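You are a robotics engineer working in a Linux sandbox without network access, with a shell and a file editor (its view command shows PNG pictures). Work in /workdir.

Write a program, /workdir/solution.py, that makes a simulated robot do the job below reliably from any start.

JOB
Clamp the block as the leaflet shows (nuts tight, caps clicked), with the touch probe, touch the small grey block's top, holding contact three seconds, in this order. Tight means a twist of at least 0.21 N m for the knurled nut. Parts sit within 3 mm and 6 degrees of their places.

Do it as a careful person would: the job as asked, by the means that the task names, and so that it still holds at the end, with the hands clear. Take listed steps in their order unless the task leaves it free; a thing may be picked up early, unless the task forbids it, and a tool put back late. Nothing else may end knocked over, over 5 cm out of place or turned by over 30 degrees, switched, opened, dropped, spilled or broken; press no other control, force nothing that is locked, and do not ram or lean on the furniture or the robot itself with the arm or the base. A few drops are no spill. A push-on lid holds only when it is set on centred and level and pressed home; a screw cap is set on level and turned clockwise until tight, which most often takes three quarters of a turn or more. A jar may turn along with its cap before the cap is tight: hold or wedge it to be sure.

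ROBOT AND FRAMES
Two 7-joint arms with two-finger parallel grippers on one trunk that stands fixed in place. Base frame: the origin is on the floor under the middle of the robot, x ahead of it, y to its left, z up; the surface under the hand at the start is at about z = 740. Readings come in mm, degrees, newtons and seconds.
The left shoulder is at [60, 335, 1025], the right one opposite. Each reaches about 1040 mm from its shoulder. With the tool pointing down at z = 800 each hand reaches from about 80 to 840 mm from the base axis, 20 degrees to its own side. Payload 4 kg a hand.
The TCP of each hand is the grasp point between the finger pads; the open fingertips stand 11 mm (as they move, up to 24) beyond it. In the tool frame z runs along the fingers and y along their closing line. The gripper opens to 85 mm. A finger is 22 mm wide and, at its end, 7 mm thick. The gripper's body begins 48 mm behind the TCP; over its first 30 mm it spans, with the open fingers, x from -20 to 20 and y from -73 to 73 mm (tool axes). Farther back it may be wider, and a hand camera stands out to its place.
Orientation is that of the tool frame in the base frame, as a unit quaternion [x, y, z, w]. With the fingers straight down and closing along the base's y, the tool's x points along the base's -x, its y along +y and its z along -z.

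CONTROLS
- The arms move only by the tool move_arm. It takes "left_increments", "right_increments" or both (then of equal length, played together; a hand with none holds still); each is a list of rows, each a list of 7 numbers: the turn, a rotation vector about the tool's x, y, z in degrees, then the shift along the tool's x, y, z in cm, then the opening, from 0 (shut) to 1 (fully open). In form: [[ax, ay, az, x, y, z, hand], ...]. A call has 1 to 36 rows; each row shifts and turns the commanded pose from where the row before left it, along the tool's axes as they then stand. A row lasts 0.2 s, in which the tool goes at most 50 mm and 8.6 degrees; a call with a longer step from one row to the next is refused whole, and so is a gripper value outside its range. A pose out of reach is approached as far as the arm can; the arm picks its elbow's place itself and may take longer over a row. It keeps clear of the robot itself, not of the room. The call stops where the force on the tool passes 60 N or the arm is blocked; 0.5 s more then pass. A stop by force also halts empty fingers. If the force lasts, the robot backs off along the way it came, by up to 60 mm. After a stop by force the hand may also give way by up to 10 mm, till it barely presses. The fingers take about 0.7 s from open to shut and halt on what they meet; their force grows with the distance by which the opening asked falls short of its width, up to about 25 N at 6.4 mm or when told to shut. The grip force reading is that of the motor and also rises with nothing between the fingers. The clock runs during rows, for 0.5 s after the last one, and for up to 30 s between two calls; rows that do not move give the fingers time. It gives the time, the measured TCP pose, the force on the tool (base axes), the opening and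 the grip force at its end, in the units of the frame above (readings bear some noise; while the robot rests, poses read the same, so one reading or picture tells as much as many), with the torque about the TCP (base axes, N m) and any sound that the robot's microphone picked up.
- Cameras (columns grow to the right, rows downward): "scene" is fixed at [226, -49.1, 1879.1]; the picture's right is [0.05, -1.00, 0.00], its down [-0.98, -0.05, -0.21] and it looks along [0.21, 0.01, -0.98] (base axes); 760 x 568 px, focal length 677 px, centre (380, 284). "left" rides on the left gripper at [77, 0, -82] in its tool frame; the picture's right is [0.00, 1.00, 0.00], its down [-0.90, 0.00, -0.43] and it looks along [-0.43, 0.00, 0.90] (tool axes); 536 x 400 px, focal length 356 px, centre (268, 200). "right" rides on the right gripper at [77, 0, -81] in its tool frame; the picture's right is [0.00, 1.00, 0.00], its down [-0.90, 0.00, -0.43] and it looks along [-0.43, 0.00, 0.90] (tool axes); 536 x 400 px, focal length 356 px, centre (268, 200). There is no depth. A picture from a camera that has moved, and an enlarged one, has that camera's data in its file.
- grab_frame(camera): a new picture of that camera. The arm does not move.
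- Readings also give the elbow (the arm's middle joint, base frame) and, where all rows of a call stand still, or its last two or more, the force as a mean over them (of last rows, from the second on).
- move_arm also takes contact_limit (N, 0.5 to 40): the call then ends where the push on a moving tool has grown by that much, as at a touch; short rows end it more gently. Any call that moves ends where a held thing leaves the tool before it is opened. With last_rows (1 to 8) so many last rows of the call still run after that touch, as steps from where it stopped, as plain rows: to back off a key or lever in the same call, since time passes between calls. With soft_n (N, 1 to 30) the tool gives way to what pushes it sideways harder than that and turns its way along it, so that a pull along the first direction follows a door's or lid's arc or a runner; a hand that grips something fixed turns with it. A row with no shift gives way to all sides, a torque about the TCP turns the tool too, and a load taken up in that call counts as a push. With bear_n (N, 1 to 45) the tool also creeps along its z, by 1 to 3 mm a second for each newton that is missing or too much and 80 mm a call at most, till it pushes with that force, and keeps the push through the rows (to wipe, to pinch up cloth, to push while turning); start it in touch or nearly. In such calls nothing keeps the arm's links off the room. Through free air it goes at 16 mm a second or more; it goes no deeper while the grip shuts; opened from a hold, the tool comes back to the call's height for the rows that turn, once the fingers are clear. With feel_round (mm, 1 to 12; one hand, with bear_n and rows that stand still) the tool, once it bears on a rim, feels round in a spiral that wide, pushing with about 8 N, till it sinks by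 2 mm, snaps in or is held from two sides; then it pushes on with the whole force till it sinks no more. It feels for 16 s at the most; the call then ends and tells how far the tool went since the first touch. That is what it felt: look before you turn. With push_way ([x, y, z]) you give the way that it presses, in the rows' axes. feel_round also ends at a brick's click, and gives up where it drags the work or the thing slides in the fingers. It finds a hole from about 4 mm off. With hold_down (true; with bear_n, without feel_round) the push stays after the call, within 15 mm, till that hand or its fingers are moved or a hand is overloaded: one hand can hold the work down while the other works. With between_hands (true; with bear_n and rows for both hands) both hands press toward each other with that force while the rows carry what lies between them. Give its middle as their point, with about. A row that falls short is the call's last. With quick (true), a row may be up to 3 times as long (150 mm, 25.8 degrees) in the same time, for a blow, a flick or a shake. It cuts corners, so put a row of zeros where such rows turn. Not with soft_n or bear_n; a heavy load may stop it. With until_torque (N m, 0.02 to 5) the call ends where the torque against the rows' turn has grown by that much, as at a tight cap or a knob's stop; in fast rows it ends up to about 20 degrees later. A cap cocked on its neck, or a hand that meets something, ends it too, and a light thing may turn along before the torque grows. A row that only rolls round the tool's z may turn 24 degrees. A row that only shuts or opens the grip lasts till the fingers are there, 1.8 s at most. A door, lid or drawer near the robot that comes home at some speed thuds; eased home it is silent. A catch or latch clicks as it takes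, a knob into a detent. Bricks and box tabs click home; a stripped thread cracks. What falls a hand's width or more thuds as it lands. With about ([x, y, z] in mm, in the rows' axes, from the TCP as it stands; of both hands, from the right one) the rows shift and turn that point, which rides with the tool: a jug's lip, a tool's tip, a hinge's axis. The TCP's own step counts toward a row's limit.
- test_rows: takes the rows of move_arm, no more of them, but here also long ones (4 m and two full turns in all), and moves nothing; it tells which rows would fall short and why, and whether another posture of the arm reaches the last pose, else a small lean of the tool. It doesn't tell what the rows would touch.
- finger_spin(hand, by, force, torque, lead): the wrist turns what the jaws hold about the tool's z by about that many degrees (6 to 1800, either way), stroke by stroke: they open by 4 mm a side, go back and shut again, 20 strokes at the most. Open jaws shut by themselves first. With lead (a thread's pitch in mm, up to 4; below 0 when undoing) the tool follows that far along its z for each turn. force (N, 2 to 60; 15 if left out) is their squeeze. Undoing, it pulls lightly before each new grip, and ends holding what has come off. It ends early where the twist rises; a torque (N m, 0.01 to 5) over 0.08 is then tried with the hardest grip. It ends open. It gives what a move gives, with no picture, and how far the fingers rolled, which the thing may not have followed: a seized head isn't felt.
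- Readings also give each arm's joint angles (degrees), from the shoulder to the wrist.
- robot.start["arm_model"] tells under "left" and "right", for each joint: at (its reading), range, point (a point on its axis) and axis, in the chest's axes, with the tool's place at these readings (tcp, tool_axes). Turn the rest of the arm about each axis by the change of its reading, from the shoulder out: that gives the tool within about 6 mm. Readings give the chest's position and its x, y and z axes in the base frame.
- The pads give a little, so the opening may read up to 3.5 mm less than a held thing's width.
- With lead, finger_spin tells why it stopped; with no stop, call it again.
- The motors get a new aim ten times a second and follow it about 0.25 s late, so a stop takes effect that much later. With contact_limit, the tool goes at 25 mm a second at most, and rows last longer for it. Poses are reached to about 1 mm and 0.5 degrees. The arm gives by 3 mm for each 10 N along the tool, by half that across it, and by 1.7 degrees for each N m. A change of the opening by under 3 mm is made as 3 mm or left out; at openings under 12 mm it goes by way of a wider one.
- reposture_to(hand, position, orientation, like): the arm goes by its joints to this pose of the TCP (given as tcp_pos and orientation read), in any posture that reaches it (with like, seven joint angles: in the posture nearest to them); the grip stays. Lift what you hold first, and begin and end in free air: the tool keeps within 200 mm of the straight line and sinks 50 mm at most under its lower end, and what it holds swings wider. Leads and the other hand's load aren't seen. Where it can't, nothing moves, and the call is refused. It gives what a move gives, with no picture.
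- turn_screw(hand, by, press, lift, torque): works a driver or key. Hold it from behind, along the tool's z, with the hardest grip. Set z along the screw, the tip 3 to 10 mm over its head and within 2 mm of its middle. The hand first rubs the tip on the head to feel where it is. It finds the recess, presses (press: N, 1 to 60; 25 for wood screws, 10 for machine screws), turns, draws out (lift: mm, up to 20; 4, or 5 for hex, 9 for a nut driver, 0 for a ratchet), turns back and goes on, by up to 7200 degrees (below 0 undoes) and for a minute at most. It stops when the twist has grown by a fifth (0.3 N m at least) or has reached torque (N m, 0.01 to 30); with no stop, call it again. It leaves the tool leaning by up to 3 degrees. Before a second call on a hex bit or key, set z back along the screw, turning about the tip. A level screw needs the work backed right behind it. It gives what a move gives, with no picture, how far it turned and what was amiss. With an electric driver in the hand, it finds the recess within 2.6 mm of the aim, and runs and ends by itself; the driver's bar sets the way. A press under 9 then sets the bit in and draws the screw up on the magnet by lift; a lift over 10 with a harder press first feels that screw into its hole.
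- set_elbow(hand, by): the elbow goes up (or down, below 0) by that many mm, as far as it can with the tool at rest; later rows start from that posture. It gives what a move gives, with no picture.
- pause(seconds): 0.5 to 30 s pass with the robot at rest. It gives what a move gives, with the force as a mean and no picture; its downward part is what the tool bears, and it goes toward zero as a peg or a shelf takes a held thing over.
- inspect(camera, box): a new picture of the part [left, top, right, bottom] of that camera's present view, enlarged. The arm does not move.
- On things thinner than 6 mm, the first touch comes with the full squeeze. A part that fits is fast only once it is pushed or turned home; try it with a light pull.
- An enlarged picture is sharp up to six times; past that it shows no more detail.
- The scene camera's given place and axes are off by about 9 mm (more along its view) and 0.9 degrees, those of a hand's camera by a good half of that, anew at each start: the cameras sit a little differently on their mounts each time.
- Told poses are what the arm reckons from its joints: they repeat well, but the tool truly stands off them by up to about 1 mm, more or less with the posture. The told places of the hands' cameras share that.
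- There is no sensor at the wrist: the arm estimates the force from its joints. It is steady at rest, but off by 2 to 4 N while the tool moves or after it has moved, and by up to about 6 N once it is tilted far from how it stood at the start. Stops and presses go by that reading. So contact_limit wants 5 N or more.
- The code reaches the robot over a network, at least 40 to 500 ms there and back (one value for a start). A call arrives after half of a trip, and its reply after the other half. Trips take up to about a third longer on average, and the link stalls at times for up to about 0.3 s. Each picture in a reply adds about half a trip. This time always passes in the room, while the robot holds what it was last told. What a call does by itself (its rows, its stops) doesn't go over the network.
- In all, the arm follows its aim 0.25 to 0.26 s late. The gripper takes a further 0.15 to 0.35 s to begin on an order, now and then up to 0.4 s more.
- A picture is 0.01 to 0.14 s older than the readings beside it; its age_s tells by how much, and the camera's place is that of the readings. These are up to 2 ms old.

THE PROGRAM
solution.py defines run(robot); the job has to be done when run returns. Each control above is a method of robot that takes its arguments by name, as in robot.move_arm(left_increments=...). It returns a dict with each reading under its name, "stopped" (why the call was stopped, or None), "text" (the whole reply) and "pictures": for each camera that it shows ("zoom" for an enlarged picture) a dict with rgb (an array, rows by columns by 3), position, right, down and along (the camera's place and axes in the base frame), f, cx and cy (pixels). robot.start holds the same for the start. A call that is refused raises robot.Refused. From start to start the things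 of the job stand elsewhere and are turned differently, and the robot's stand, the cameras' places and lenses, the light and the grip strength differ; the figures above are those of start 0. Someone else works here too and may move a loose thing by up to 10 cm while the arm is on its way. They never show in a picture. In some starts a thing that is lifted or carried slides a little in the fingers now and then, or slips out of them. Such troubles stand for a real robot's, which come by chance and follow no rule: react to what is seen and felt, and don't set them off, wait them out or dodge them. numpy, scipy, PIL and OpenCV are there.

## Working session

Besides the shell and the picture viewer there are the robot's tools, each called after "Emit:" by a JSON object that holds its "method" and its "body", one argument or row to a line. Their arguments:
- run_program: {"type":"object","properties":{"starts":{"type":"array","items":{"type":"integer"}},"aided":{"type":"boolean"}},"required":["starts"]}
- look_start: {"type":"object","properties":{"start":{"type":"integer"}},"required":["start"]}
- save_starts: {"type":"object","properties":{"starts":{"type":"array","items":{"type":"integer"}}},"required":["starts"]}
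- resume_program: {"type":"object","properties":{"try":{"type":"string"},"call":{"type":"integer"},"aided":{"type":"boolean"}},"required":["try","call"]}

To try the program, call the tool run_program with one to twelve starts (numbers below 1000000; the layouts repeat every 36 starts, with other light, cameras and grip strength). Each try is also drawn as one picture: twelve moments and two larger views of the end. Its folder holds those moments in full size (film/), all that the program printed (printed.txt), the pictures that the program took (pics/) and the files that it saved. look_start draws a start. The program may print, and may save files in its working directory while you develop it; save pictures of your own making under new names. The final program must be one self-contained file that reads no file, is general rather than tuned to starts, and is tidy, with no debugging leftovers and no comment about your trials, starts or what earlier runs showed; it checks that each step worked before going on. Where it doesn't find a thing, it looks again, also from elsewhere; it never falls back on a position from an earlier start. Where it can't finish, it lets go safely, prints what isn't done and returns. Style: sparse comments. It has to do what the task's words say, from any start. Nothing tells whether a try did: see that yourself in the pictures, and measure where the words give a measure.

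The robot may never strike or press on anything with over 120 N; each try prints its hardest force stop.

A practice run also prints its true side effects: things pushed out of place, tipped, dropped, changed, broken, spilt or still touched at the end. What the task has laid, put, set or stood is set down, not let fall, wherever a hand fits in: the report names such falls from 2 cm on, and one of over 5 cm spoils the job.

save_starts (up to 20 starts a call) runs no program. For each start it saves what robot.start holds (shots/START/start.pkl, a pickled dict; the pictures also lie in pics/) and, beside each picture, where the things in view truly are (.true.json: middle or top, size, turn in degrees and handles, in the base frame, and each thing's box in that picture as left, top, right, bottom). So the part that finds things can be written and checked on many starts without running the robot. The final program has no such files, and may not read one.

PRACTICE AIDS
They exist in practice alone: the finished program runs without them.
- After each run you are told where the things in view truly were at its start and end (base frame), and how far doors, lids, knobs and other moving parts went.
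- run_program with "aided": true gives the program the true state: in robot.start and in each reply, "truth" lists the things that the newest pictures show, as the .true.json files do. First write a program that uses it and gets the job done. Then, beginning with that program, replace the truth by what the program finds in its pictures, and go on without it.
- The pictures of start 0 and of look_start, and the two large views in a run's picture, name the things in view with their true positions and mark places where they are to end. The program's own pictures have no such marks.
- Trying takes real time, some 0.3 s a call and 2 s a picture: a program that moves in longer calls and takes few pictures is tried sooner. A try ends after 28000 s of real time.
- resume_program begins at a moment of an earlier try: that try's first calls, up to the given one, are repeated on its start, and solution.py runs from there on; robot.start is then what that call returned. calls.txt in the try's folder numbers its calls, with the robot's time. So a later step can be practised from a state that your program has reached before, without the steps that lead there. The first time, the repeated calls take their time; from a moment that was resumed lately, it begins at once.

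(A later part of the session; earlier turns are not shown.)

```bash
cd /workdir; sort -n v/mem.txt | tail -1; grep -E 'MISHAP|Not done|Error|While' runs/020_*/log.txt | cut -c1-160; for d in runs/020_*; do echo $d $(grep -c '[0-9] held ' $d/log.txt) $(grep -c 'heard: snap' $d/log.txt) $(grep -c 'torque asked' $d/log.txt) $(grep -c ' hop ' $d/log.txt) $(grep -c ' search ' $d/log.txt) $(tail -1 $d/log.txt); done; grep -h '[0-9] strap <' runs/020_*/log.txt | cut -c1-150; ./lg 020_start100 220 | grep -v 'built\|plate error' | grep -A200 'hop.*<plate' | head -40
```

```text
3215
runs/020_start100/log.txt:219 473/532/55 MISHAP locating pin: slipped out of the hand  
runs/020_start100/log.txt:362 793/916/136 MISHAP brass bush: not where it was  
runs/020_start100/log.txt:395 852/968/139 MISHAP copper plate: the fingers did not close on it  
runs/020_start100/log.txt:408 875/989/140 MISHAP copper plate: the fingers did not close on it  
runs/020_start100/log.txt:421 899/1010/141 MISHAP copper plate: the fingers did not close on it  
runs/020_start100/log.txt:434 923/1031/143 MISHAP copper plate: the fingers did not close on it  
runs/020_start100/log.txt:447 948/1052/144 MISHAP copper plate: the fingers did not close on it  
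runs/020_start100/log.txt:460 971/1071/145 MISHAP copper plate: the fingers did not close on it  
runs/020_start100/log.txt:473 995/1093/146 MISHAP copper plate: the fingers did not close on it  
runs/020_start100/log.txt:486 1018/1116/147 MISHAP copper plate: the fingers did not close on it  
runs/020_start100/log.txt:499 1042/1139/148 MISHAP copper plate: the fingers did not close on it  
runs/020_start100/log.txt:Not done: 1 x copper plate, 1 x grey block, 2 x heel post, 2 x strap clamp, 2 x washer, 2 x knurled nut, 2 x spatter cap, the touch wi
runs/020_start102/log.txt:200 377/500/85 MISHAP locating pin: slipped out of the hand  
runs/020_start102/log.txt:604 1355/1700/181 MISHAP spatter cap: the fingers did not close on it  
runs/020_start106/log.txt:162 286/360/48 MISHAP locating pin: slipped out of the hand  
runs/020_start106/log.txt:245 460/623/138 MISHAP locating pin: does not go in  
runs/020_start106/log.txt:367 665/847/157 MISHAP copper plate: slipped out of the hand  
runs/020_start106/log.txt:554 954/1155/172 MISHAP strap clamp: slipped out of the hand  
runs/020_start106/log.txt:626 1084/1301/203 MISHAP list index out of range Traceback (most recent call last):
runs/020_start106/log.txt:IndexError: list index out of range
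runs/020_start106/log.txt:785 1528/1797/238 MISHAP knurled nut: slipped out of the hand  
runs/020_start106/log.txt:845 1643/1956/304 MISHAP knurled nut: slipped out of the hand  
runs/020_start73/log.txt:532 1181/1304/72 MISHAP touch probe: not where it was  
runs/020_start75/log.txt:195 372/420/55 MISHAP brass bush: the fingers did not close on it  
runs/020_start77/log.txt:246 417/492/48 MISHAP grey block: slipped out of the hand  
runs/020_start77/log.txt:517 1261/1471/129 MISHAP spatter cap: not where it was  
runs/020_start98/log.txt:290 500/606/64 MISHAP heel post: the fingers did not close on it  
runs/020_start100 0 0 0 23 1 Not done: 1 x copper plate, 1 x grey block, 2 x heel post, 2 x strap clamp, 2 x washer, 2 x knurled nut, 2 x spatter cap, the touch with the probe (copper plate: the fingers did not close on it)
runs/020_start101 1 2 2 21 0 551 1188/1359/68 == checkpoint 551
runs/020_start102 1 2 2 26 1 691 1492/1859/190 == checkpoint 691
runs/020_start106 1 2 2 30 6 1017 2108/2419/369 == checkpoint 1017
runs/020_start107 1 2 2 24 0 591 1395/1523/80 == checkpoint 591
runs/020_start72 1 2 2 21 0 533 1252/1406/65 == checkpoint 533
runs/020_start73 1 2 2 25 0 596 1279/1419/76 == checkpoint 596
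runs/020_start75 1 2 2 26 1 677 1582/1677/105 == checkpoint 677
runs/020_start77 1 2 2 25 1 628 1455/1685/146 == checkpoint 628
runs/020_start98 1 2 2 23 1 678 1501/1745/106 == checkpoint 678
394 589/691/57 strap <clamp [548.0, 206.7, 775.9] t0 h-98 m1.00> 8.892530086694567 <clamp [547.5, 206.4, 775.9] t0 h-98 m0.59> [n051]
410 609/712/59 strap <clamp [546.8, 207.0, 775.9] t0 h-90 m1.00> 0.31302472825493743 <clamp [546.4, 206.5, 775.9] t0 h-89 m0.63> [n054]
439 831/952/61 strap <clamp [546.2, 52.3, 775.9] t0 h90 m1.00> 0.044978632195839634 <clamp [546.5, 52.5, 775.9] t0 h90 m0.57> [n058]
495 827/1083/169 strap <clamp [544.5, 107.0, 775.9] t0 h-90 m1.00> 0.26251233788403006 <clamp [544.2, 106.4, 775.9] t0 h-89 m0.61> [n060]
544 1089/1389/176 strap <clamp [543.8, -47.5, 775.9] t0 h90 m1.00> 0.552128579115676 <clamp [544.4, -47.6, 775.9] t0 h90 m0.58> [n067]
748 1278/1533/236 strap <clamp [593.8, 107.2, 775.9] t0 h-90 m1.00> 0.5783047020532482 <clamp [594.1, 107.2, 775.9] t0 h-90 m0.61> [n077]
778 1514/1784/238 strap <clamp [594.4, -46.8, 775.9] t0 h90 m1.00> 0.25095740599567623 <clamp [594.0, -46.8, 775.9] t0 h89 m0.56> [n081]
902 1759/2104/363 strap <clamp [594.4, -46.8, 775.9] t0 h90 m1.00> 0.3401423594345231 <clamp [594.0, -46.8, 775.9] t0 h89 m0.57> [n088]
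447 793/865/72 strap <clamp [594.2, 105.7, 775.9] t0 h-89 m1.00> 0.23647349874754414 <clamp [594.2, 106.0, 775.9] t0 h-90 m0.63> [n058]
476 1018/1108/74 strap <clamp [594.4, -47.2, 775.9] t0 h90 m1.00> 0.5084323745959672 <clamp [594.1, -48.0, 775.9] t0 h89 m0.55> [n062]
391 646/730/56 strap <clamp [544.3, 57.4, 775.9] t0 h-90 m1.00> 0.22776634101011248 <clamp [544.2, 57.8, 775.9] t0 h-90 m0.62> [n051]
420 874/982/58 strap <clamp [543.3, -96.1, 775.9] t0 h89 m1.00> 0.17061927758990048 <clamp [544.2, -96.2, 775.9] t0 h89 m0.53> [n055]
387 581/660/58 strap <clamp [595.4, 156.5, 775.9] t0 h-90 m1.00> 0.33894123664833764 <clamp [594.6, 156.7, 775.9] t0 h-92 m0.55> [n050]
432 844/930/64 strap <clamp [594.1, 2.6, 775.9] t0 h90 m1.00> 0.24610495766866172 <clamp [594.4, 2.7, 775.9] t0 h90 m0.56> [n056]
450 798/844/79 strap <clamp [646.6, 158.2, 775.9] t0 h-89 m1.00> 0.12091091026123157 <clamp [646.7, 158.4, 775.9] t0 h-89 m0.61> [n054]
492 1053/1119/83 strap <clamp [647.1, 4.6, 775.9] t0 h90 m1.00> 0.014976435232902291 <clamp [646.8, 4.4, 775.9] t0 h90 m0.57> [n060]
454 786/931/119 strap <clamp [595.7, 57.5, 775.9] t0 h-90 m1.00> 0.36449877396359737 <clamp [595.5, 57.8, 775.9] t0 h-89 m0.61> [n054]
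482 1012/1188/121 strap <clamp [595.5, -96.9, 775.9] t0 h90 m1.00> 0.3830992837381325 <clamp [595.6, -96.2, 775.9] t0 h90 m0.61> [n058]
503 847/995/90 strap <clamp [543.0, 156.1, 775.9] t0 h-72 m1.00> 17.78031766912463 <clamp [543.5, 156.2, 775.9] t0 h-71 m0.56> [n062]
519 870/1020/92 strap <clamp [545.8, 156.4, 775.9] t0 h-90 m1.00> 0.10691657674593744 <clamp [545.7, 156.5, 775.9] t0 h-89 m0.60> [n065]
549 1108/1279/94 strap <clamp [545.3, 2.8, 775.9] t0 h90 m1.00> 0.2830182277445736 <clamp [545.8, 2.5, 775.9] t0 h90 m0.57> [n069]
382 829 hop 12.4 right grip 0 c0.0 <plate [585.1, -238.1, 755.0] t0 h89 m0.86> (c1.3 yaw89 tilt0 open63 rise0.0) -> <plate [645.2, -20.0, 761.0] t0 h90 m1.00> (c1.1 yaw90 tilt0 open63 rise0.0) 
384 833 sight <plate [585.2, -238.8, 755.0] t0 h90 m0.80> [0.07 -0.74 -0. ] [n043]
386 836 down None [-0.03 0.19 0.41] [-0.3 0.4 0.5] 
387 839 shut 0.0 52 [0.07 -0.21 2.91] [-1.1 0.8 4.5] 
395 852 examine [585.13 -238.09 755. ] <plate [591.6, -237.9, 755.0] t0 h90 m0.88> [34, 36, 35] [n044]
395 852 MISHAP copper plate: the fingers did not close on it 
395 852 hop 12.4 right grip 0 c0.0 <plate [591.6, -237.9, 755.0] t0 h90 m0.88> (c1.3 yaw90 tilt0 open63 rise0.0) -> <plate [645.2, -20.0, 761.0] t0 h90 m1.00> (c1.1 yaw90 tilt0 open63 rise0.0) 
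397 856 sight <plate [591.6, -238.3, 755.0] t0 h90 m0.79> [-0.05 -0.41 -0. ] [n045]
399 860 down None [0.21 0.2 0.25] [0.4 0.1 -0.7] 
400 862 shut 0.0 52 [1.11 0.8 2.95] [0.1 0.2 3.1] 
408 875 examine [591.65 -237.92 755. ] <plate [612.2, -237.6, 755.0] t0 h89 m0.87> [34, 35, 35] [n046]
408 875 MISHAP copper plate: the fingers did not close on it 
408 875 hop 12.4 right grip 0 c0.0 <plate [612.2, -237.6, 755.0] t0 h89 m0.87> (c1.3 yaw89 tilt0 open63 rise0.0) -> <plate [645.2, -20.0, 761.0] t0 h90 m1.00> (c1.1 yaw90 tilt0 open63 rise0.0) 
410 880 sight <plate [612.4, -237.9, 755.0] t0 h90 m0.80> [0.22 -0.36 -0. ] [n047]
412 884 down None [0.66 0.7 -0.66] [1. 0.6 -0.4] 
413 886 shut 0.0 52 [0.76 0.5 3.04] [0.4 0.5 2.6] 
421 899 examine [612.18 -237.59 755. ] <plate [634.5, -237.5, 755.0] t0 h90 m0.86> [34, 36, 35] [n048]
421 899 MISHAP copper plate: the fingers did not close on it 
421 899 hop 12.4 right grip 0 c0.0 <plate [634.5, -237.5, 755.0] t0 h90 m0.86> (c1.3 yaw90 tilt0 open63 rise0.0) -> <plate [645.2, -20.0, 761.0] t0 h90 m1.00> (c1.1 yaw90 tilt0 open63 rise0.0) 
423 904 sight <plate [634.8, -237.9, 755.0] t0 h90 m0.80> [0.28 -0.31 -0. ] [n049]
425 908 down None [-0.25 0.32 0.09] [0.9 1.4 -0.3] 
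426 910 shut 0.0 52 [1.05 0.32 2.89] [-1. 1.1 3.3] 
434 923 examine [634.51 -237.55 755. ] <plate [649.2, -237.3, 755.0] t0 h89 m0.86> [34, 35, 36] [n050]
434 923 MISHAP copper plate: the fingers did not close on it 
434 923 hop 12.4 right grip 0 c0.0 <plate [649.2, -237.3, 755.0] t0 h89 m0.86> (c1.3 yaw89 tilt0 open63 rise0.0) -> <plate [645.2, -20.0, 761.0] t0 h90 m1.00> (c1.1 yaw90 tilt0 open63 rise0.0) 
436 928 sight <plate [649.5, -237.8, 755.0] t0 h89 m0.79> [0.32 -0.56 -0. ] [n051]
438 932 down None [-0.43 -0.4 0.63] [0.4 0. -0.3] 
439 934 shut 0.0 52 [0.57 -0.2 3.03] [-0.5 0.5 3.4] 
447 948 examine [649.22 -237.26 755. ] <plate [644.1, -237.1, 755.0] t0 h89 m0.88> [34, 36, 35] [n052]
447 948 MISHAP copper plate: the fingers did not close on it 
447 948 hop 12.4 right grip 0 c0.0 <plate [644.1, -237.1, 755.0] t0 h89 m0.88> (c1.3 yaw89 tilt0 open63 rise0.0) -> <plate [645.2, -20.0, 761.0] t0 h90 m1.00> (c1.1 yaw90 tilt0 open63 rise0.0) 
449 952 sight <plate [644.6, -237.5, 755.0] t0 h89 m0.79> [0.51 -0.41 -0. ] [n053]
451 956 down None [-0.51 -0.03 -0.77] [0.6 2. 0.1] 
452 958 shut 0.0 52 [0.49 0.37 2.53] [0.1 0.6 2.8] 
460 971 examine [644.09 -237.08 755. ] <plate [653.4, -236.8, 755.0] t0 h89 m0.86> [34, 36, 35] [n054]
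460 971 MISHAP copper plate: the fingers did not close on it 
460 971 hop 12.4 right grip 0 c0.0 <plate [653.4, -236.8, 755.0] t0 h89 m0.86> (c1.3 yaw89 tilt0 open63 rise0.0) -> <plate [645.2, -20.0, 761.0] t0 h90 m1.00> (c1.1 yaw90 tilt0 open63 rise0.0) 
462 975 sight <plate [653.6, -237.6, 755.0] t0 h89 m0.80> [0.23 -0.75 -0. ] [n055]
464 979 down None [0.32 -0.14 0.08] [0.3 1.3 -0.5] 
465 981 shut 0.0 52 [1.02 0.16 2.48] [0. 0.1 4.1] 
```

```bash
cd /workdir; cp -r src bak/src_0450; ls runs | tail -12; wc -l src/*.py; ./lg 020_start100 200 | sed -n 1,200p | cut -c1-220
```

```text
019_start95
019_start97
020_start100
020_start101
020_start102
020_start106
020_start107
020_start72
020_start73
020_start75
020_start77
020_start98
   103 src/a_geom.py
   186 src/b_shapes.py
   201 src/c_view.py
    52 src/c_zrelief.py
   110 src/d_plate.py
   246 src/e_fit.py
    37 src/g_hand.py
   200 src/h_arm.py
   319 src/i_bench.py
   271 src/j_plan.py
   225 src/k_scout.py
   230 src/l_hands.py
   298 src/m_job.py
  2478 total
49 96 plate [645.2 -20.03 758. ] 0.05580918273037753 [0.01 -0.15 0.74] 
49 96 survey [<plate [585.2, -238.1, 755.0] t0 h89 m0.92>, <probe [859.1, -344.5, 754.1] t87 h77 m0.52>, <clamp [449.1, -134.7, 746.0] t0 h8 m0.84>, <clamp [484.0, -264.9, 746.0] t0 h40 m0.83>, <washe
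55 126 examine [702.2 -330.03 747. ] <block [699.1, -349.6, 773.2] t2 h85 m0.48> [34, 36, 35] [n001]
61 141 examine [651.2 -102.03 768. ] <cap [651.3, -102.6, 766.1] t0 h-85 m0.65> [36, 35, 35] [n002]
67 155 examine [516.2 101.97 747. ] <pin [522.1, 102.9, 748.0] t89 h-177 m0.64> [36, 34, 35] [n003]
73 170 examine [585.24 -238.06 755. ] <plate [585.1, -238.1, 755.0] t0 h89 m0.88> [34, 35, 34] [n004]
73 170 == checkpoint 73 
73 170 hop 11.3 left grip 0 c0.8 <cap [662.5, 33.6, 766.1] t0 h-117 m0.64> (c0.2 yaw-45 tilt0 open27 rise0.0) -> <cap [445.2, -30.0, 748.0] t0 h0 m1.00> (c0.3 yaw-45 tilt0 open27 rise0.0) 
76 186 sight <cap [662.1, 33.3, 766.1] t0 h-65 m0.58> [-0.34 -0.39 -0. ] [n005]
78 190 down None [-0.3 -0.04 0.11] [-0.2 0.6 -1.4] 
79 192 shut 15.7 16 [-0.3 0.16 -0.09] [-0.1 0.7 -1.5] 
83 197 load 0.66 0.66 [-0.23 0.11 0.23] [-0. -0.18 0. ] 15.7 [n006]
85 202 set down None [-0.23 0.74 0.46] [-0.3 1.4 0.1] 
88 207 hop 10.0 right grip 0 c0.0 <nut [673.4, -53.9, 766.1] t0 h107 m0.77> (c0.0 yaw29 tilt0 open42 rise0.0) -> <nut [425.2, 55.0, 748.0] t0 h0 m1.00> (c0.0 yaw45 tilt0 open42 rise0.0) 
91 218 sight <nut [672.8, -54.2, 766.1] t0 h124 m0.69> [-0.58 -0.33 0. ] [n007]
93 222 down None [-0.29 0.39 -0.31] [0.6 1.1 0.5] 
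94 224 shut 30.0 30.4 [-0.39 0.39 0.39] [-0.4 0.4 -0.1] 
98 229 load 0.72 0.72 [-0.01 0.61 0.33] [0.02 0.2 -0. ] 30.0 [n008]
100 234 set down None [0.56 0.6 0.44] [0.6 0. 0.6] 
103 238 hop 10.0 left grip 0 c0.0 <nut [613.4, 60.1, 766.1] t0 h114 m0.75> (c0.0 yaw-30 tilt0 open42 rise0.0) -> <nut [390.2, -70.0, 748.0] t0 h0 m1.00> (c0.0 yaw-45 tilt0 open42 rise0.0) 
106 248 sight <nut [613.5, 60.0, 766.1] t0 h134 m0.59> [0.06 -0.04 -0. ] [n009]
108 252 down None [0.88 0.31 0.11] [0.7 0. -0.4] 
109 254 shut 29.7 30.4 [0.78 0.71 0.11] [0.6 0. -0.1] 
113 260 load 0.68 0.68 [0.03 0.25 0.38] [0.01 0.35 -0. ] 28.8 [n010]
115 265 set down None [-0.22 0.38 0.45] [0.2 0.1 -1. ] 
118 270 hop 13.7 right grip 0 c0.8 <cap [651.3, -102.6, 766.1] t0 h-85 m0.65> (c2.7 yaw-59 tilt0 open23 rise0.0) -> <cap [380.2, -0.0, 748.0] t0 h0 m1.00> (c0.3 yaw45 tilt0 open27 rise0.0) 
121 282 sight <cap [651.5, -102.3, 766.1] t0 h-86 m0.55> [0.18 0.25 -0. ] [n011]
123 287 down None [0.65 -0.07 -0.13] [0.5 0.4 -0.9] 
124 288 shut 16.0 16 [0.75 -0.17 0.17] [0.3 0.6 -1. ] 
128 297 load 0.67 0.67 [0.67 0.36 0.24] [0. -0.01 0. ] 16.0 [n012]
130 302 set down None [0.59 -0.42 0.02] [0.9 0.3 1.2] 
133 306 hop 12.6 left grip 0 c0.0 <pin [505.6, 20.1, 760.5] t0 h-3 m0.62> (c0.0 yaw-30 tilt0 open27 rise0.0) -> <pin [680.2, 15.0, 763.5] t0 h0 m1.00> (c0.6 yaw-30 tilt0 open27 rise0.0) 
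136 316 sight <pin [506.2, 19.2, 760.5] t0 h-11 m0.55> [0.54 -0.87 -0. ] [n013]
138 321 down None [0.18 0.21 0.23] [-0.4 0. 0.2] 
139 322 shut 16.0 16 [0.58 -0.79 0.13] [0. 0.2 -0.2] 
144 330 load 0.48 0.48 [-0.11 0.39 0.11] [-0.01 -0.3 0. ] 16.0 [n014]
145 330 built [] 
145 330 plate error [0.1 -0.45 0.05] 
147 335 feed None [-0.47 -0.1 10.12] [-0.5 1.1 -1.2] 
148 336 feed None [0.03 -0.3 2.12] [-1.6 0.6 -0.4] 
149 338 feed None [0.03 -0.4 0.22] [-2. 2. 2.5] 
154 344 confirm <pin [679.9, 14.5, 762.9] t0 h-88 m0.69> [-0.29 -0.51 -0.62] True [n015]
154 344 == checkpoint 154 
154 344 hop 12.0 right grip 0 c0.0 <pin [537.7, -45.5, 760.5] t0 h19 m0.62> (c0.0 yaw29 tilt0 open27 rise0.0) -> <pin [680.2, -55.0, 763.5] t0 h0 m1.00> (c0.0 yaw29 tilt0 open27 rise0.0) 
157 353 sight <pin [537.4, -46.1, 760.5] t0 h15 m0.57> [-0.34 -0.64 0. ] [n016]
159 357 down None [-0.15 0.62 -0.06] [0.4 1.1 -0.7] 
160 359 shut 16.0 16 [0.05 0.62 0.34] [0.3 0.9 -0.4] 
165 366 load 0.55 0.55 [-0.21 0.22 0.04] [-0.03 -0.31 -0. ] 16.0 [n017]
166 366 built [(' pin', 0.69)] 
166 366 plate error [-0.26 -0.02 0.35] 
168 371 feed None [0.1 0.36 13.33] [-1.4 0.5 2.5] 
169 372 feed None [-0.4 0.16 2.93] [0.5 0. -1.6] 
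170 374 feed None [-0.2 0.16 -0.17] [0.3 -0.4 1.5] 
175 380 confirm <pin [680.2, -54.8, 763.5] t0 h-113 m0.68> [-0.06 0.16 0.04] True [n018]
175 380 == checkpoint 175 
175 380 hop 12.0 left grip 0 c0.0 <pin [459.8, 153.9, 760.5] t0 h-65 m0.57> (c0.0 yaw-30 tilt0 open27 rise0.0) -> <pin [610.2, 14.9, 763.5] t0 h0 m1.00> (c0.0 yaw-45 tilt0 open27 rise0.0) 
178 388 sight <pin [459.5, 153.2, 760.5] t0 h-60 m0.58> [-0.26 -0.74 -0. ] [n019]
180 393 down None [0.74 0.06 -0.1 ] [-1.2 0.4 -1.5] 
181 394 shut 15.7 16 [0.64 0.16 -0.2 ] [-1.2 0.4 -1.4] 
186 402 load 0.52 0.52 [-0.01 0.43 0.25] [0.03 -0.63 0. ] 15.7 [n020]
187 402 built [(' pin', 0.58), (' pin', 0.0)] 
187 402 plate error [0.11 -0.35 0.16] 
189 407 feed None [-0.1 0.41 10.98] [0. 0.7 -0.7] 
190 408 feed None [0.1 0.41 2.98] [0.5 0.5 -1.5] 
191 410 feed None [0.4 0.31 -0.02] [-0.1 1.3 1.1] 
196 416 confirm <pin [610.2, 14.8, 762.6] t0 h-55 m0.66> [-0. -0.11 -0.87] True [n021]
196 416 == checkpoint 196 
196 416 hop 24.3 right grip 59 c1.5 <pin [522.1, 102.9, 748.0] t89 h-177 m0.64> (c4.2 yaw2 tilt29 open27 rise0.7) -> <pin [610.2, -55.1, 763.5] t0 h0 m1.00> (c6.7 yaw150 tilt59 open27 rise0.5) 
199 428 sight <pin [522.3, 102.5, 748.0] t89 h-177 m0.60> [0.21 -0.36 -0. ] [n022]
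201 432 down None [-0.1 -0.18 0.12] [0.9 0.5 -0.4] 
202 434 shut 15.7 16 [0.2 -0.28 0.42] [1.2 0.5 0.3] 
207 446 load -0.01 0.3 [-5.72 0.2 0.99] [-0.02 -41.54 0.01] 15.7 [n023]
208 446 built [(' pin', 0.3), (' pin', 0.66), (' pin', 0.65)] 
208 446 plate error [0.31 -0.32 0.84] 
210 452 feed None [0.16 -0.42 11.63] [0.9 0. 0.9] 
211 453 feed None [0.66 -0.22 7.73] [-0.4 -1.9 6.6] 
212 455 feed None [0.46 -0.12 7.53] [-0.9 -1.8 12.6] 
214 457 load 0.13 0.15 [-0.28 0.17 -1.22] [-0.01 0.08 0.02] 15.7 [n024]
215 457 built [(' pin', 0.43), (' pin', 0.69), (' pin', 0.71)] 
215 457 plate error [0.07 -0.17 0.62] 
217 462 feed None [-0.03 0.1 10.97] [1.4 0.5 0.2] 
218 464 feed STOP3 touch[0.07 0.1 8.27] [2.1 -0.2 1.1] 
219 473 MISHAP locating pin: slipped out of the hand 
266 553 leads [] [(0.81, 'g pin', [652.0, -75.0, 766.0]), (0.69, 'g pin', [660.0, -78.0, 761.0]), (0.61, 'g pin', [666.0, 195.0, 754.0]), (0.59, 'g pin', [666.0, 144.0, 754.0]), (0.53, 'g pin', [681.0
273 600 examine [651.8 -74.67 766.11] <pin [652.2, -74.3, 766.3] t89 h-23 m0.63> [36, 36, 35] [n026]
273 600 search [<probe [859.1, -344.5, 754.1] t87 h77 m0.51>, <clamp [449.1, -134.7, 746.0] t0 h8 m0.79>, <clamp [484.0, -264.9, 746.0] t0 h40 m0.76>, <washer [664.1, 151.1, 767.1] t0 h-68 m0.79>, <wa
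273 600 hop 17.0 right grip 89 c6.9 <pin [652.2, -74.3, 766.3] t89 h-23 m0.63> (c0.1 yaw70 tilt0 open52 rise0.0) -> <pin [495.2, 20.0, 748.1] t89 h-23 m1.00> (c0.0 yaw39 tilt0 open52 rise0.0) 
275 615 sight <pin [651.9, -74.7, 766.3] t89 h-22 m0.67> [-0.3 -0.42 -0. ] [n027]
277 619 down None [-0.26 -0.01 -0.2 ] [0.3 0.6 -0.9] 
278 621 shut 41.2 41 [0.04 -0.21 0.7 ] [0.3 0.4 -0.8] 
283 634 set down None [0.1 -0.29 0.67] [0.1 0.7 -0.9] 
292 650 examine [495.2 19.98 748.06] <pin [486.2, 13.9, 748.2] t90 h-53 m0.64> [35, 34, 35] [n028]
292 650 hop 21.8 right grip 45 c2.4 <pin [486.2, 13.9, 748.2] t90 h-53 m0.64> (c5.9 yaw126 tilt45 open27 rise0.4) -> <pin [610.2, -55.1, 763.5] t0 h0 m1.00> (c3.5 yaw135 tilt45 open27 rise0.0) 
294 655 sight <pin [486.5, 14.1, 748.2] t90 h-53 m0.60> [0.25 0.21 -0. ] [n029]
296 659 down None [0.67 0.02 -0.35] [0.8 1.6 -1.1] 
297 661 shut 15.7 16 [0.57 0.02 -0.15] [0.6 1.5 -0.8] 
302 670 load 0.11 0.3 [-3.75 -0.23 -2.75] [0.01 -25.31 -0.03] 15.7 [n030]
303 670 built [(' pin', 0.51), (' pin', 0.68), (' pin', 0.57)] 
303 670 plate error [0.29 -0.57 0.48] 
305 675 feed None [-0.27 -0.46 10.18] [0.2 0.2 0. ] 
306 677 feed STOP3 touch[-0.17 -0.16 9.68] [0.8 0.5 -1.3] 
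308 678 load 0.17 0.17 [-1.09 -0.01 -0.13] [0.01 -0.01 -0.01] 15.7 [n031]
309 678 built [(' pin', 0.54), (' pin', 0.69), (' pin', 0.6)] 
309 678 plate error [-0.03 -0.41 0.54] 
311 684 feed None [0.17 -0.26 10.57] [1.5 -0.3 -0.5] 
312 686 feed STOP3 touch[0.87 0.24 9.67] [1.6 -1.1 0.9] 
313 697 felt [-1.63 5.34 -6.33] [0.3 -0.2 1.1] ['chest position: [-0.0, 0.1, 1024.9]', 'chest axes: [[1.0, 0.0, 0.0], [0.0, 1.0, 0.0], [0.0, 0.0, 1.0]]', 'STOP5 it sank and bears again, or is held fro
318 702 confirm <pin [610.8, -54.9, 764.1] t0 h50 m0.71> [0.53 0.14 0.56] True [n032]
318 702 == checkpoint 318 
318 702 hop 14.6 left grip 0 c0.6 <bush [577.7, 191.2, 763.8] t0 h-76 m0.78> (c0.0 yaw-14 tilt0 open29 rise0.0) -> <bush [645.1, 50.0, 763.7] t0 h0 m1.00> (c2.0 yaw-30 tilt0 open25 rise0.0) 
321 713 sight <bush [578.0, 190.4, 763.8] t0 h-121 m0.63> [0.34 -0.78 0. ] [n033]
323 717 down None [-0.08 -0.34 -0.14] [-0.8 0.3 -0.2] 
324 718 shut 17.9 17.6 [0.22 -0.04 -0.24] [-0.9 -0.1 -0.8] 
329 725 load 0.65 0.65 [0.89 0.29 -0.06] [-0. -0.16 -0. ] 17.9 [n034]
330 725 built [(' pin', 0.44), (' pin', 0.6), (' pin', 0.58), (' pin', 0.63)] 
330 725 plate error [0.3 -0.74 -0. ] 
332 730 feed None [0.37 0.14 53.93] [-0.5 1. 0.1] 
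333 735 feed None [0.27 0.14 2.93] [-0.4 0.8 -0.7] 
334 737 feed None [0.57 0.24 0.53] [-1.9 1.1 1.9] 
339 742 confirm <bush [645.4, 49.7, 762.4] t0 h-165 m0.60> [0.24 -0.29 -1.33] True [n035]
339 742 == checkpoint 339 
339 742 hop 34.8 left grip 29 c4.0 <bush [704.1, 372.4, 745.8] t0 h-95 m0.77> (c5.3 yaw-74 tilt30 open25 rise0.5) -> <bush [495.2, 20.0, 745.7] t0 h0 m1.00> (c2.9 yaw-59 tilt29 open29 rise0.6) 
341 751 sight <bush [704.6, 370.4, 745.8] t0 h-90 m0.77> [0.51 -2.05 0. ] [n036]
343 756 down None [-0.28 0.06 -1.02] [-1.6 -1.6 -1.2] 
344 757 shut 16.8 17.6 [0.42 -0.54 1.38] [0.7 -0.7 1.9] 
348 764 load 0.67 0.67 [-0.56 0.1 -0.05] [-0.01 0.03 0. ] 16.8 [n037]
350 768 set down None [0.72 -0.26 1.39] [-1.3 -0.7 0.7] 
353 773 hop 14.6 right grip 0 c0.6 <bush [495.2, 20.0, 745.7] t0 h124 m1.00> (c0.0 yaw45 tilt0 open29 rise0.0) -> <bush [645.3, -90.0, 763.7] t0 h0 m1.00> (c2.0 yaw29 tilt0 open25 rise0.0) 
356 781 sight <bush [497.0, 20.0, 745.7] t0 h96 m0.20> [1.75 0.01 0. ] [n038]
362 793 examine [495.2 19.98 745.7 ] <bush [500.0, 22.2, 745.8] t0 h-178 m0.82> [35, 34, 35] [n039]
362 793 MISHAP brass bush: not where it was 
362 793 hop 12.6 right grip 0 c0.6 <bush [500.0, 22.2, 745.8] t0 h-178 m0.82> (c0.0 yaw45 tilt0 open29 rise0.0) -> <bush [645.3, -90.0, 763.7] t0 h0 m1.00> (c2.0 yaw29 tilt0 open25 rise0.0) 
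364 800 sight <bush [499.8, 22.3, 745.8] t0 h-177 m0.67> [-0.16 0.04 0. ] [n040]
366 804 down None [0.73 0.3 -0.31] [0.5 0.5 -0.3] 
367 805 shut 17.6 17.6 [0.73 0.4 -0.01] [0. 1.3 0.2] 
372 812 load 0.57 0.57 [-0.56 -0.65 -0.11] [-0.02 0.05 0. ] 17.6 [n041]
373 812 built [(' pin', 0.67), (' pin', 0.62), (' pin', 0.72), (' pin', 0.7), ('bush', 0.69)] 
373 812 plate error [-0.25 -0.17 0.56] 
375 817 feed None [0.3 -0.07 55.93] [-0.4 0.8 2.4] 
376 821 feed None [0.3 -0.87 3.33] [0.4 0.2 -0.6] 
377 823 feed None [0.1 -0.47 -0.47] [-0.1 0.4 1.8] 
382 829 confirm <bush [645.2, -89.6, 763.6] t0 h7 m0.65> [-0.07 0.47 -0.09] True [n042]
382 829 == checkpoint 382 
382 829 hop 12.4 right grip 0 c0.0 <plate [585.1, -238.1, 755.0] t0 h89 m0.86> (c1.3 yaw89 tilt0 open63 rise0.0) -> <plate [645.2, -20.0, 761.0] t0 h90 m1.00> (c1.1 yaw90 tilt0 open63 rise0.0) 
384 833 sight <plate [585.2, -238.8, 755.0] t0 h90 m0.80> [0.07 -0.74 -0. ] [n043]
386 836 down None [-0.03 0.19 0.41] [-0.3 0.4 0.5] 
387 839 shut 0.0 52 [0.07 -0.21 2.91] [-1.1 0.8 4.5] 
395 852 examine [585.13 -238.09 755. ] <plate [591.6, -237.9, 755.0] t0 h90 m0.88> [34, 36, 35] [n044]
395 852 MISHAP copper plate: the fingers did not close on it 
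395 852 hop 12.4 right grip 0 c0.0 <plate [591.6, -237.9, 755.0] t0 h90 m0.88> (c1.3 yaw90 tilt0 open63 rise0.0) -> <plate [645.2, -20.0, 761.0] t0 h90 m1.00> (c1.1 yaw90 tilt0 open63 rise0.0) 
397 856 sight <plate [591.6, -238.3, 755.0] t0 h90 m0.79> [-0.05 -0.41 -0. ] [n045]
399 860 down None [0.21 0.2 0.25] [0.4 0.1 -0.7] 
400 862 shut 0.0 52 [1.11 0.8 2.95] [0.1 0.2 3.1] 
408 875 examine [591.65 -237.92 755. ] <plate [612.2, -237.6, 755.0] t0 h89 m0.87> [34, 35, 35] [n046]
408 875 MISHAP copper plate: the fingers did not close on it 
408 875 hop 12.4 right grip 0 c0.0 <plate [612.2, -237.6, 755.0] t0 h89 m0.87> (c1.3 yaw89 tilt0 open63 rise0.0) -> <plate [645.2, -20.0, 761.0] t0 h90 m1.00> (c1.1 yaw90 tilt0 open63 rise0.0) 
410 880 sight <plate [612.4, -237.9, 755.0] t0 h90 m0.80> [0.22 -0.36 -0. ] [n047]
412 884 down None [0.66 0.7 -0.66] [1. 0.6 -0.4] 
413 886 shut 0.0 52 [0.76 0.5 3.04] [0.4 0.5 2.6] 
421 899 examine [612.18 -237.59 755. ] <plate [634.5, -237.5, 755.0] t0 h90 m0.86> [34, 36, 35] [n048]
421 899 MISHAP copper plate: the fingers did not close on it 
421 899 hop 12.4 right grip 0 c0.0 <plate [634.5, -237.5, 755.0] t0 h90 m0.86> (c1.3 yaw90 tilt0 open63 rise0.0) -> <plate [645.2, -20.0, 761.0] t0 h90 m1.00> (c1.1 yaw90 tilt0 open63 rise0.0) 
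423 904 sight <plate [634.8, -237.9, 755.0] t0 h90 m0.80> [0.28 -0.31 -0. ] [n049]
425 908 down None [-0.25 0.32 0.09] [0.9 1.4 -0.3] 
426 910 shut 0.0 52 [1.05 0.32 2.89] [-1. 1.1 3.3] 
434 923 examine [634.51 -237.55 755. ] <plate [649.2, -237.3, 755.0] t0 h89 m0.86> [34, 35, 36] [n050]
434 923 MISHAP copper plate: the fingers did not close on it 
434 923 hop 12.4 right grip 0 c0.0 <plate [649.2, -237.3, 755.0] t0 h89 m0.86> (c1.3 yaw89 tilt0 open63 rise0.0) -> <plate [645.2, -20.0, 761.0] t0 h90 m1.00> (c1.1 yaw90 tilt0 open63 rise0.0) 
436 928 sight <plate [649.5, -237.8, 755.0] t0 h89 m0.79> [0.32 -0.56 -0. ] [n051]
438 932 down None [-0.43 -0.4 0.63] [0.4 0. -0.3] 
439 934 shut 0.0 52 [0.57 -0.2 3.03] [-0.5 0.5 3.4] 
447 948 examine [649.22 -237.26 755. ] <plate [644.1, -237.1, 755.0] t0 h89 m0.88> [34, 36, 35] [n052]
447 948 MISHAP copper plate: the fingers did not close on it 
447 948 hop 12.4 right grip 0 c0.0 <plate [644.1, -237.1, 755.0] t0 h89 m0.88> (c1.3 yaw89 tilt0 open63 rise0.0) -> <plate [645.2, -20.0, 761.0] t0 h90 m1.00> (c1.1 yaw90 tilt0 open63 rise0.0) 
449 952 sight <plate [644.6, -237.5, 755.0] t0 h89 m0.79> [0.51 -0.41 -0. ] [n053]
451 956 down None [-0.51 -0.03 -0.77] [0.6 2. 0.1] 
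452 958 shut 0.0 52 [0.49 0.37 2.53] [0.1 0.6 2.8] 
460 971 examine [644.09 -237.08 755. ] <plate [653.4, -236.8, 755.0] t0 h89 m0.86> [34, 36, 35] [n054]
460 971 MISHAP copper plate: the fingers did not close on it 
460 971 hop 12.4 right grip 0 c0.0 <plate [653.4, -236.8, 755.0] t0 h89 m0.86> (c1.3 yaw89 tilt0 open63 rise0.0) -> <plate [645.2, -20.0, 761.0] t0 h90 m1.00> (c1.1 yaw90 tilt0 open63 rise0.0) 
462 975 sight <plate [653.6, -237.6, 755.0] t0 h89 m0.80> [0.23 -0.75 -0. ] [n055]
464 979 down None [0.32 -0.14 0.08] [0.3 1.3 -0.5] 
465 981 shut 0.0 52 [1.02 0.16 2.48] [0. 0.1 4.1] 
473 995 examine [653.35 -236.83 755. ] <plate [656.2, -237.0, 755.0] t0 h89 m0.87> [34, 36, 35] [n056]
473 995 MISHAP copper plate: the fingers did not close on it 
473 995 hop 16.4 right grip 0 c0.0 <plate [656.2, -237.0, 755.0] t0 h89 m0.87> (c5.3 yaw89 tilt0 open63 rise0.0) -> <plate [645.2, -20.0, 761.0] t0 h90 m1.00> (c1.1 yaw90 tilt0 open63 rise0.0) 
475 999 sight <plate [656.6, -237.5, 755.0] t0 h89 m0.80> [0.41 -0.46 -0. ] [n057]
477 1003 down None [0.37 0.39 0.49] [1.1 0.1 -0.6] 
478 1005 shut 0.0 52 [-0.33 -0.21 2.69] [-1.1 1.3 2.7] 
486 1018 examine [656.2 -237.02 755. ] <plate [656.5, -236.9, 755.0] t0 h89 m0.87> [34, 36, 35] [n058]
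486 1018 MISHAP copper plate: the fingers did not close on it 
486 1018 hop 20.4 right grip 0 c0.0 <plate [656.5, -236.9, 755.0] t0 h89 m0.87> (c9.3 yaw89 tilt0 open63 rise0.0) -> <plate [645.2, -20.0, 761.0] t0 h90 m1.00> (c1.1 yaw90 tilt0 open63 rise0.0) 
488 1023 sight <plate [656.8, -237.4, 755.0] t0 h89 m0.79> [0.22 -0.48 -0. ] [n059]
490 1027 down None [0.1 -0.09 0.05] [0.2 0.9 -0.3] 
491 1029 shut 0.0 52 [0.9 0.21 2.55] [0.8 0. 0.8] 
499 1042 examine [656.53 -236.9 755. ] <plate [680.2, -236.6, 755.0] t0 h90 m0.87> [34, 36, 35] [n060]
499 1042 MISHAP copper plate: the fingers did not close on it 
```

```bash
cd /workdir; grep -n -A25 'Traceback' runs/020_start106/log.txt | head -80
```

```text
222:626 1084/1301/203 MISHAP list index out of range Traceback (most recent call last):
223-  File "/workdir/sol.py", line 2443, in persist
224-    if action():
225-       ~~~~~~^^
226-  File "/workdir/sol.py", line 2388, in build
227-    self.fill(step[0])
228-    ~~~~~~~~~^^^^^^^^^
229-  File "/workdir/sol.py", line 2373, in fill
230-    hop = self.last_hop(found or self.loose(seat.shape), seat, drop=DROPS.get(seat.shape, 1.0),
231-                        plumb=seat.shape in (BUSH, WASHER, NUT, CAP))
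232-  File "/workdir/sol.py", line 2177, in last_hop
233-    self.move(hop)
234-    ~~~~~~~~~^^^^^
235-  File "/workdir/sol.py", line 2104, in move
236-    self.set_down(hop)
237-    ~~~~~~~~~~~~~^^^^^
238-  File "/workdir/sol.py", line 2057, in set_down
239-    self.examine(FAMILY[part.shape], part.middle, part)
240-    ~~~~~~~~~~~~^^^^^^^^^^^^^^^^^^^^^^^^^^^^^^^^^^^^^^^
241-  File "/workdir/sol.py", line 1936, in examine
242-    thing = bench.fit_large(family[0], views, point, known) if large else bench.fit_any_way(family, views, point)
243-            ~~~~~~~~~~~~~~~^^^^^^^^^^^^^^^^^^^^^^^^^^^^^^^^
244-  File "/workdir/sol.py", line 1357, in fit_large
245-    fit = self.fit_near(known or sketch(shape, views, point), views)
246-  File "/workdir/sol.py", line 1354, in fit_near
247-    return self.fit_among(scan(shape, views, guess.middle, ways, (9, 9, 9), 3.0), views, 2, [guess])
```

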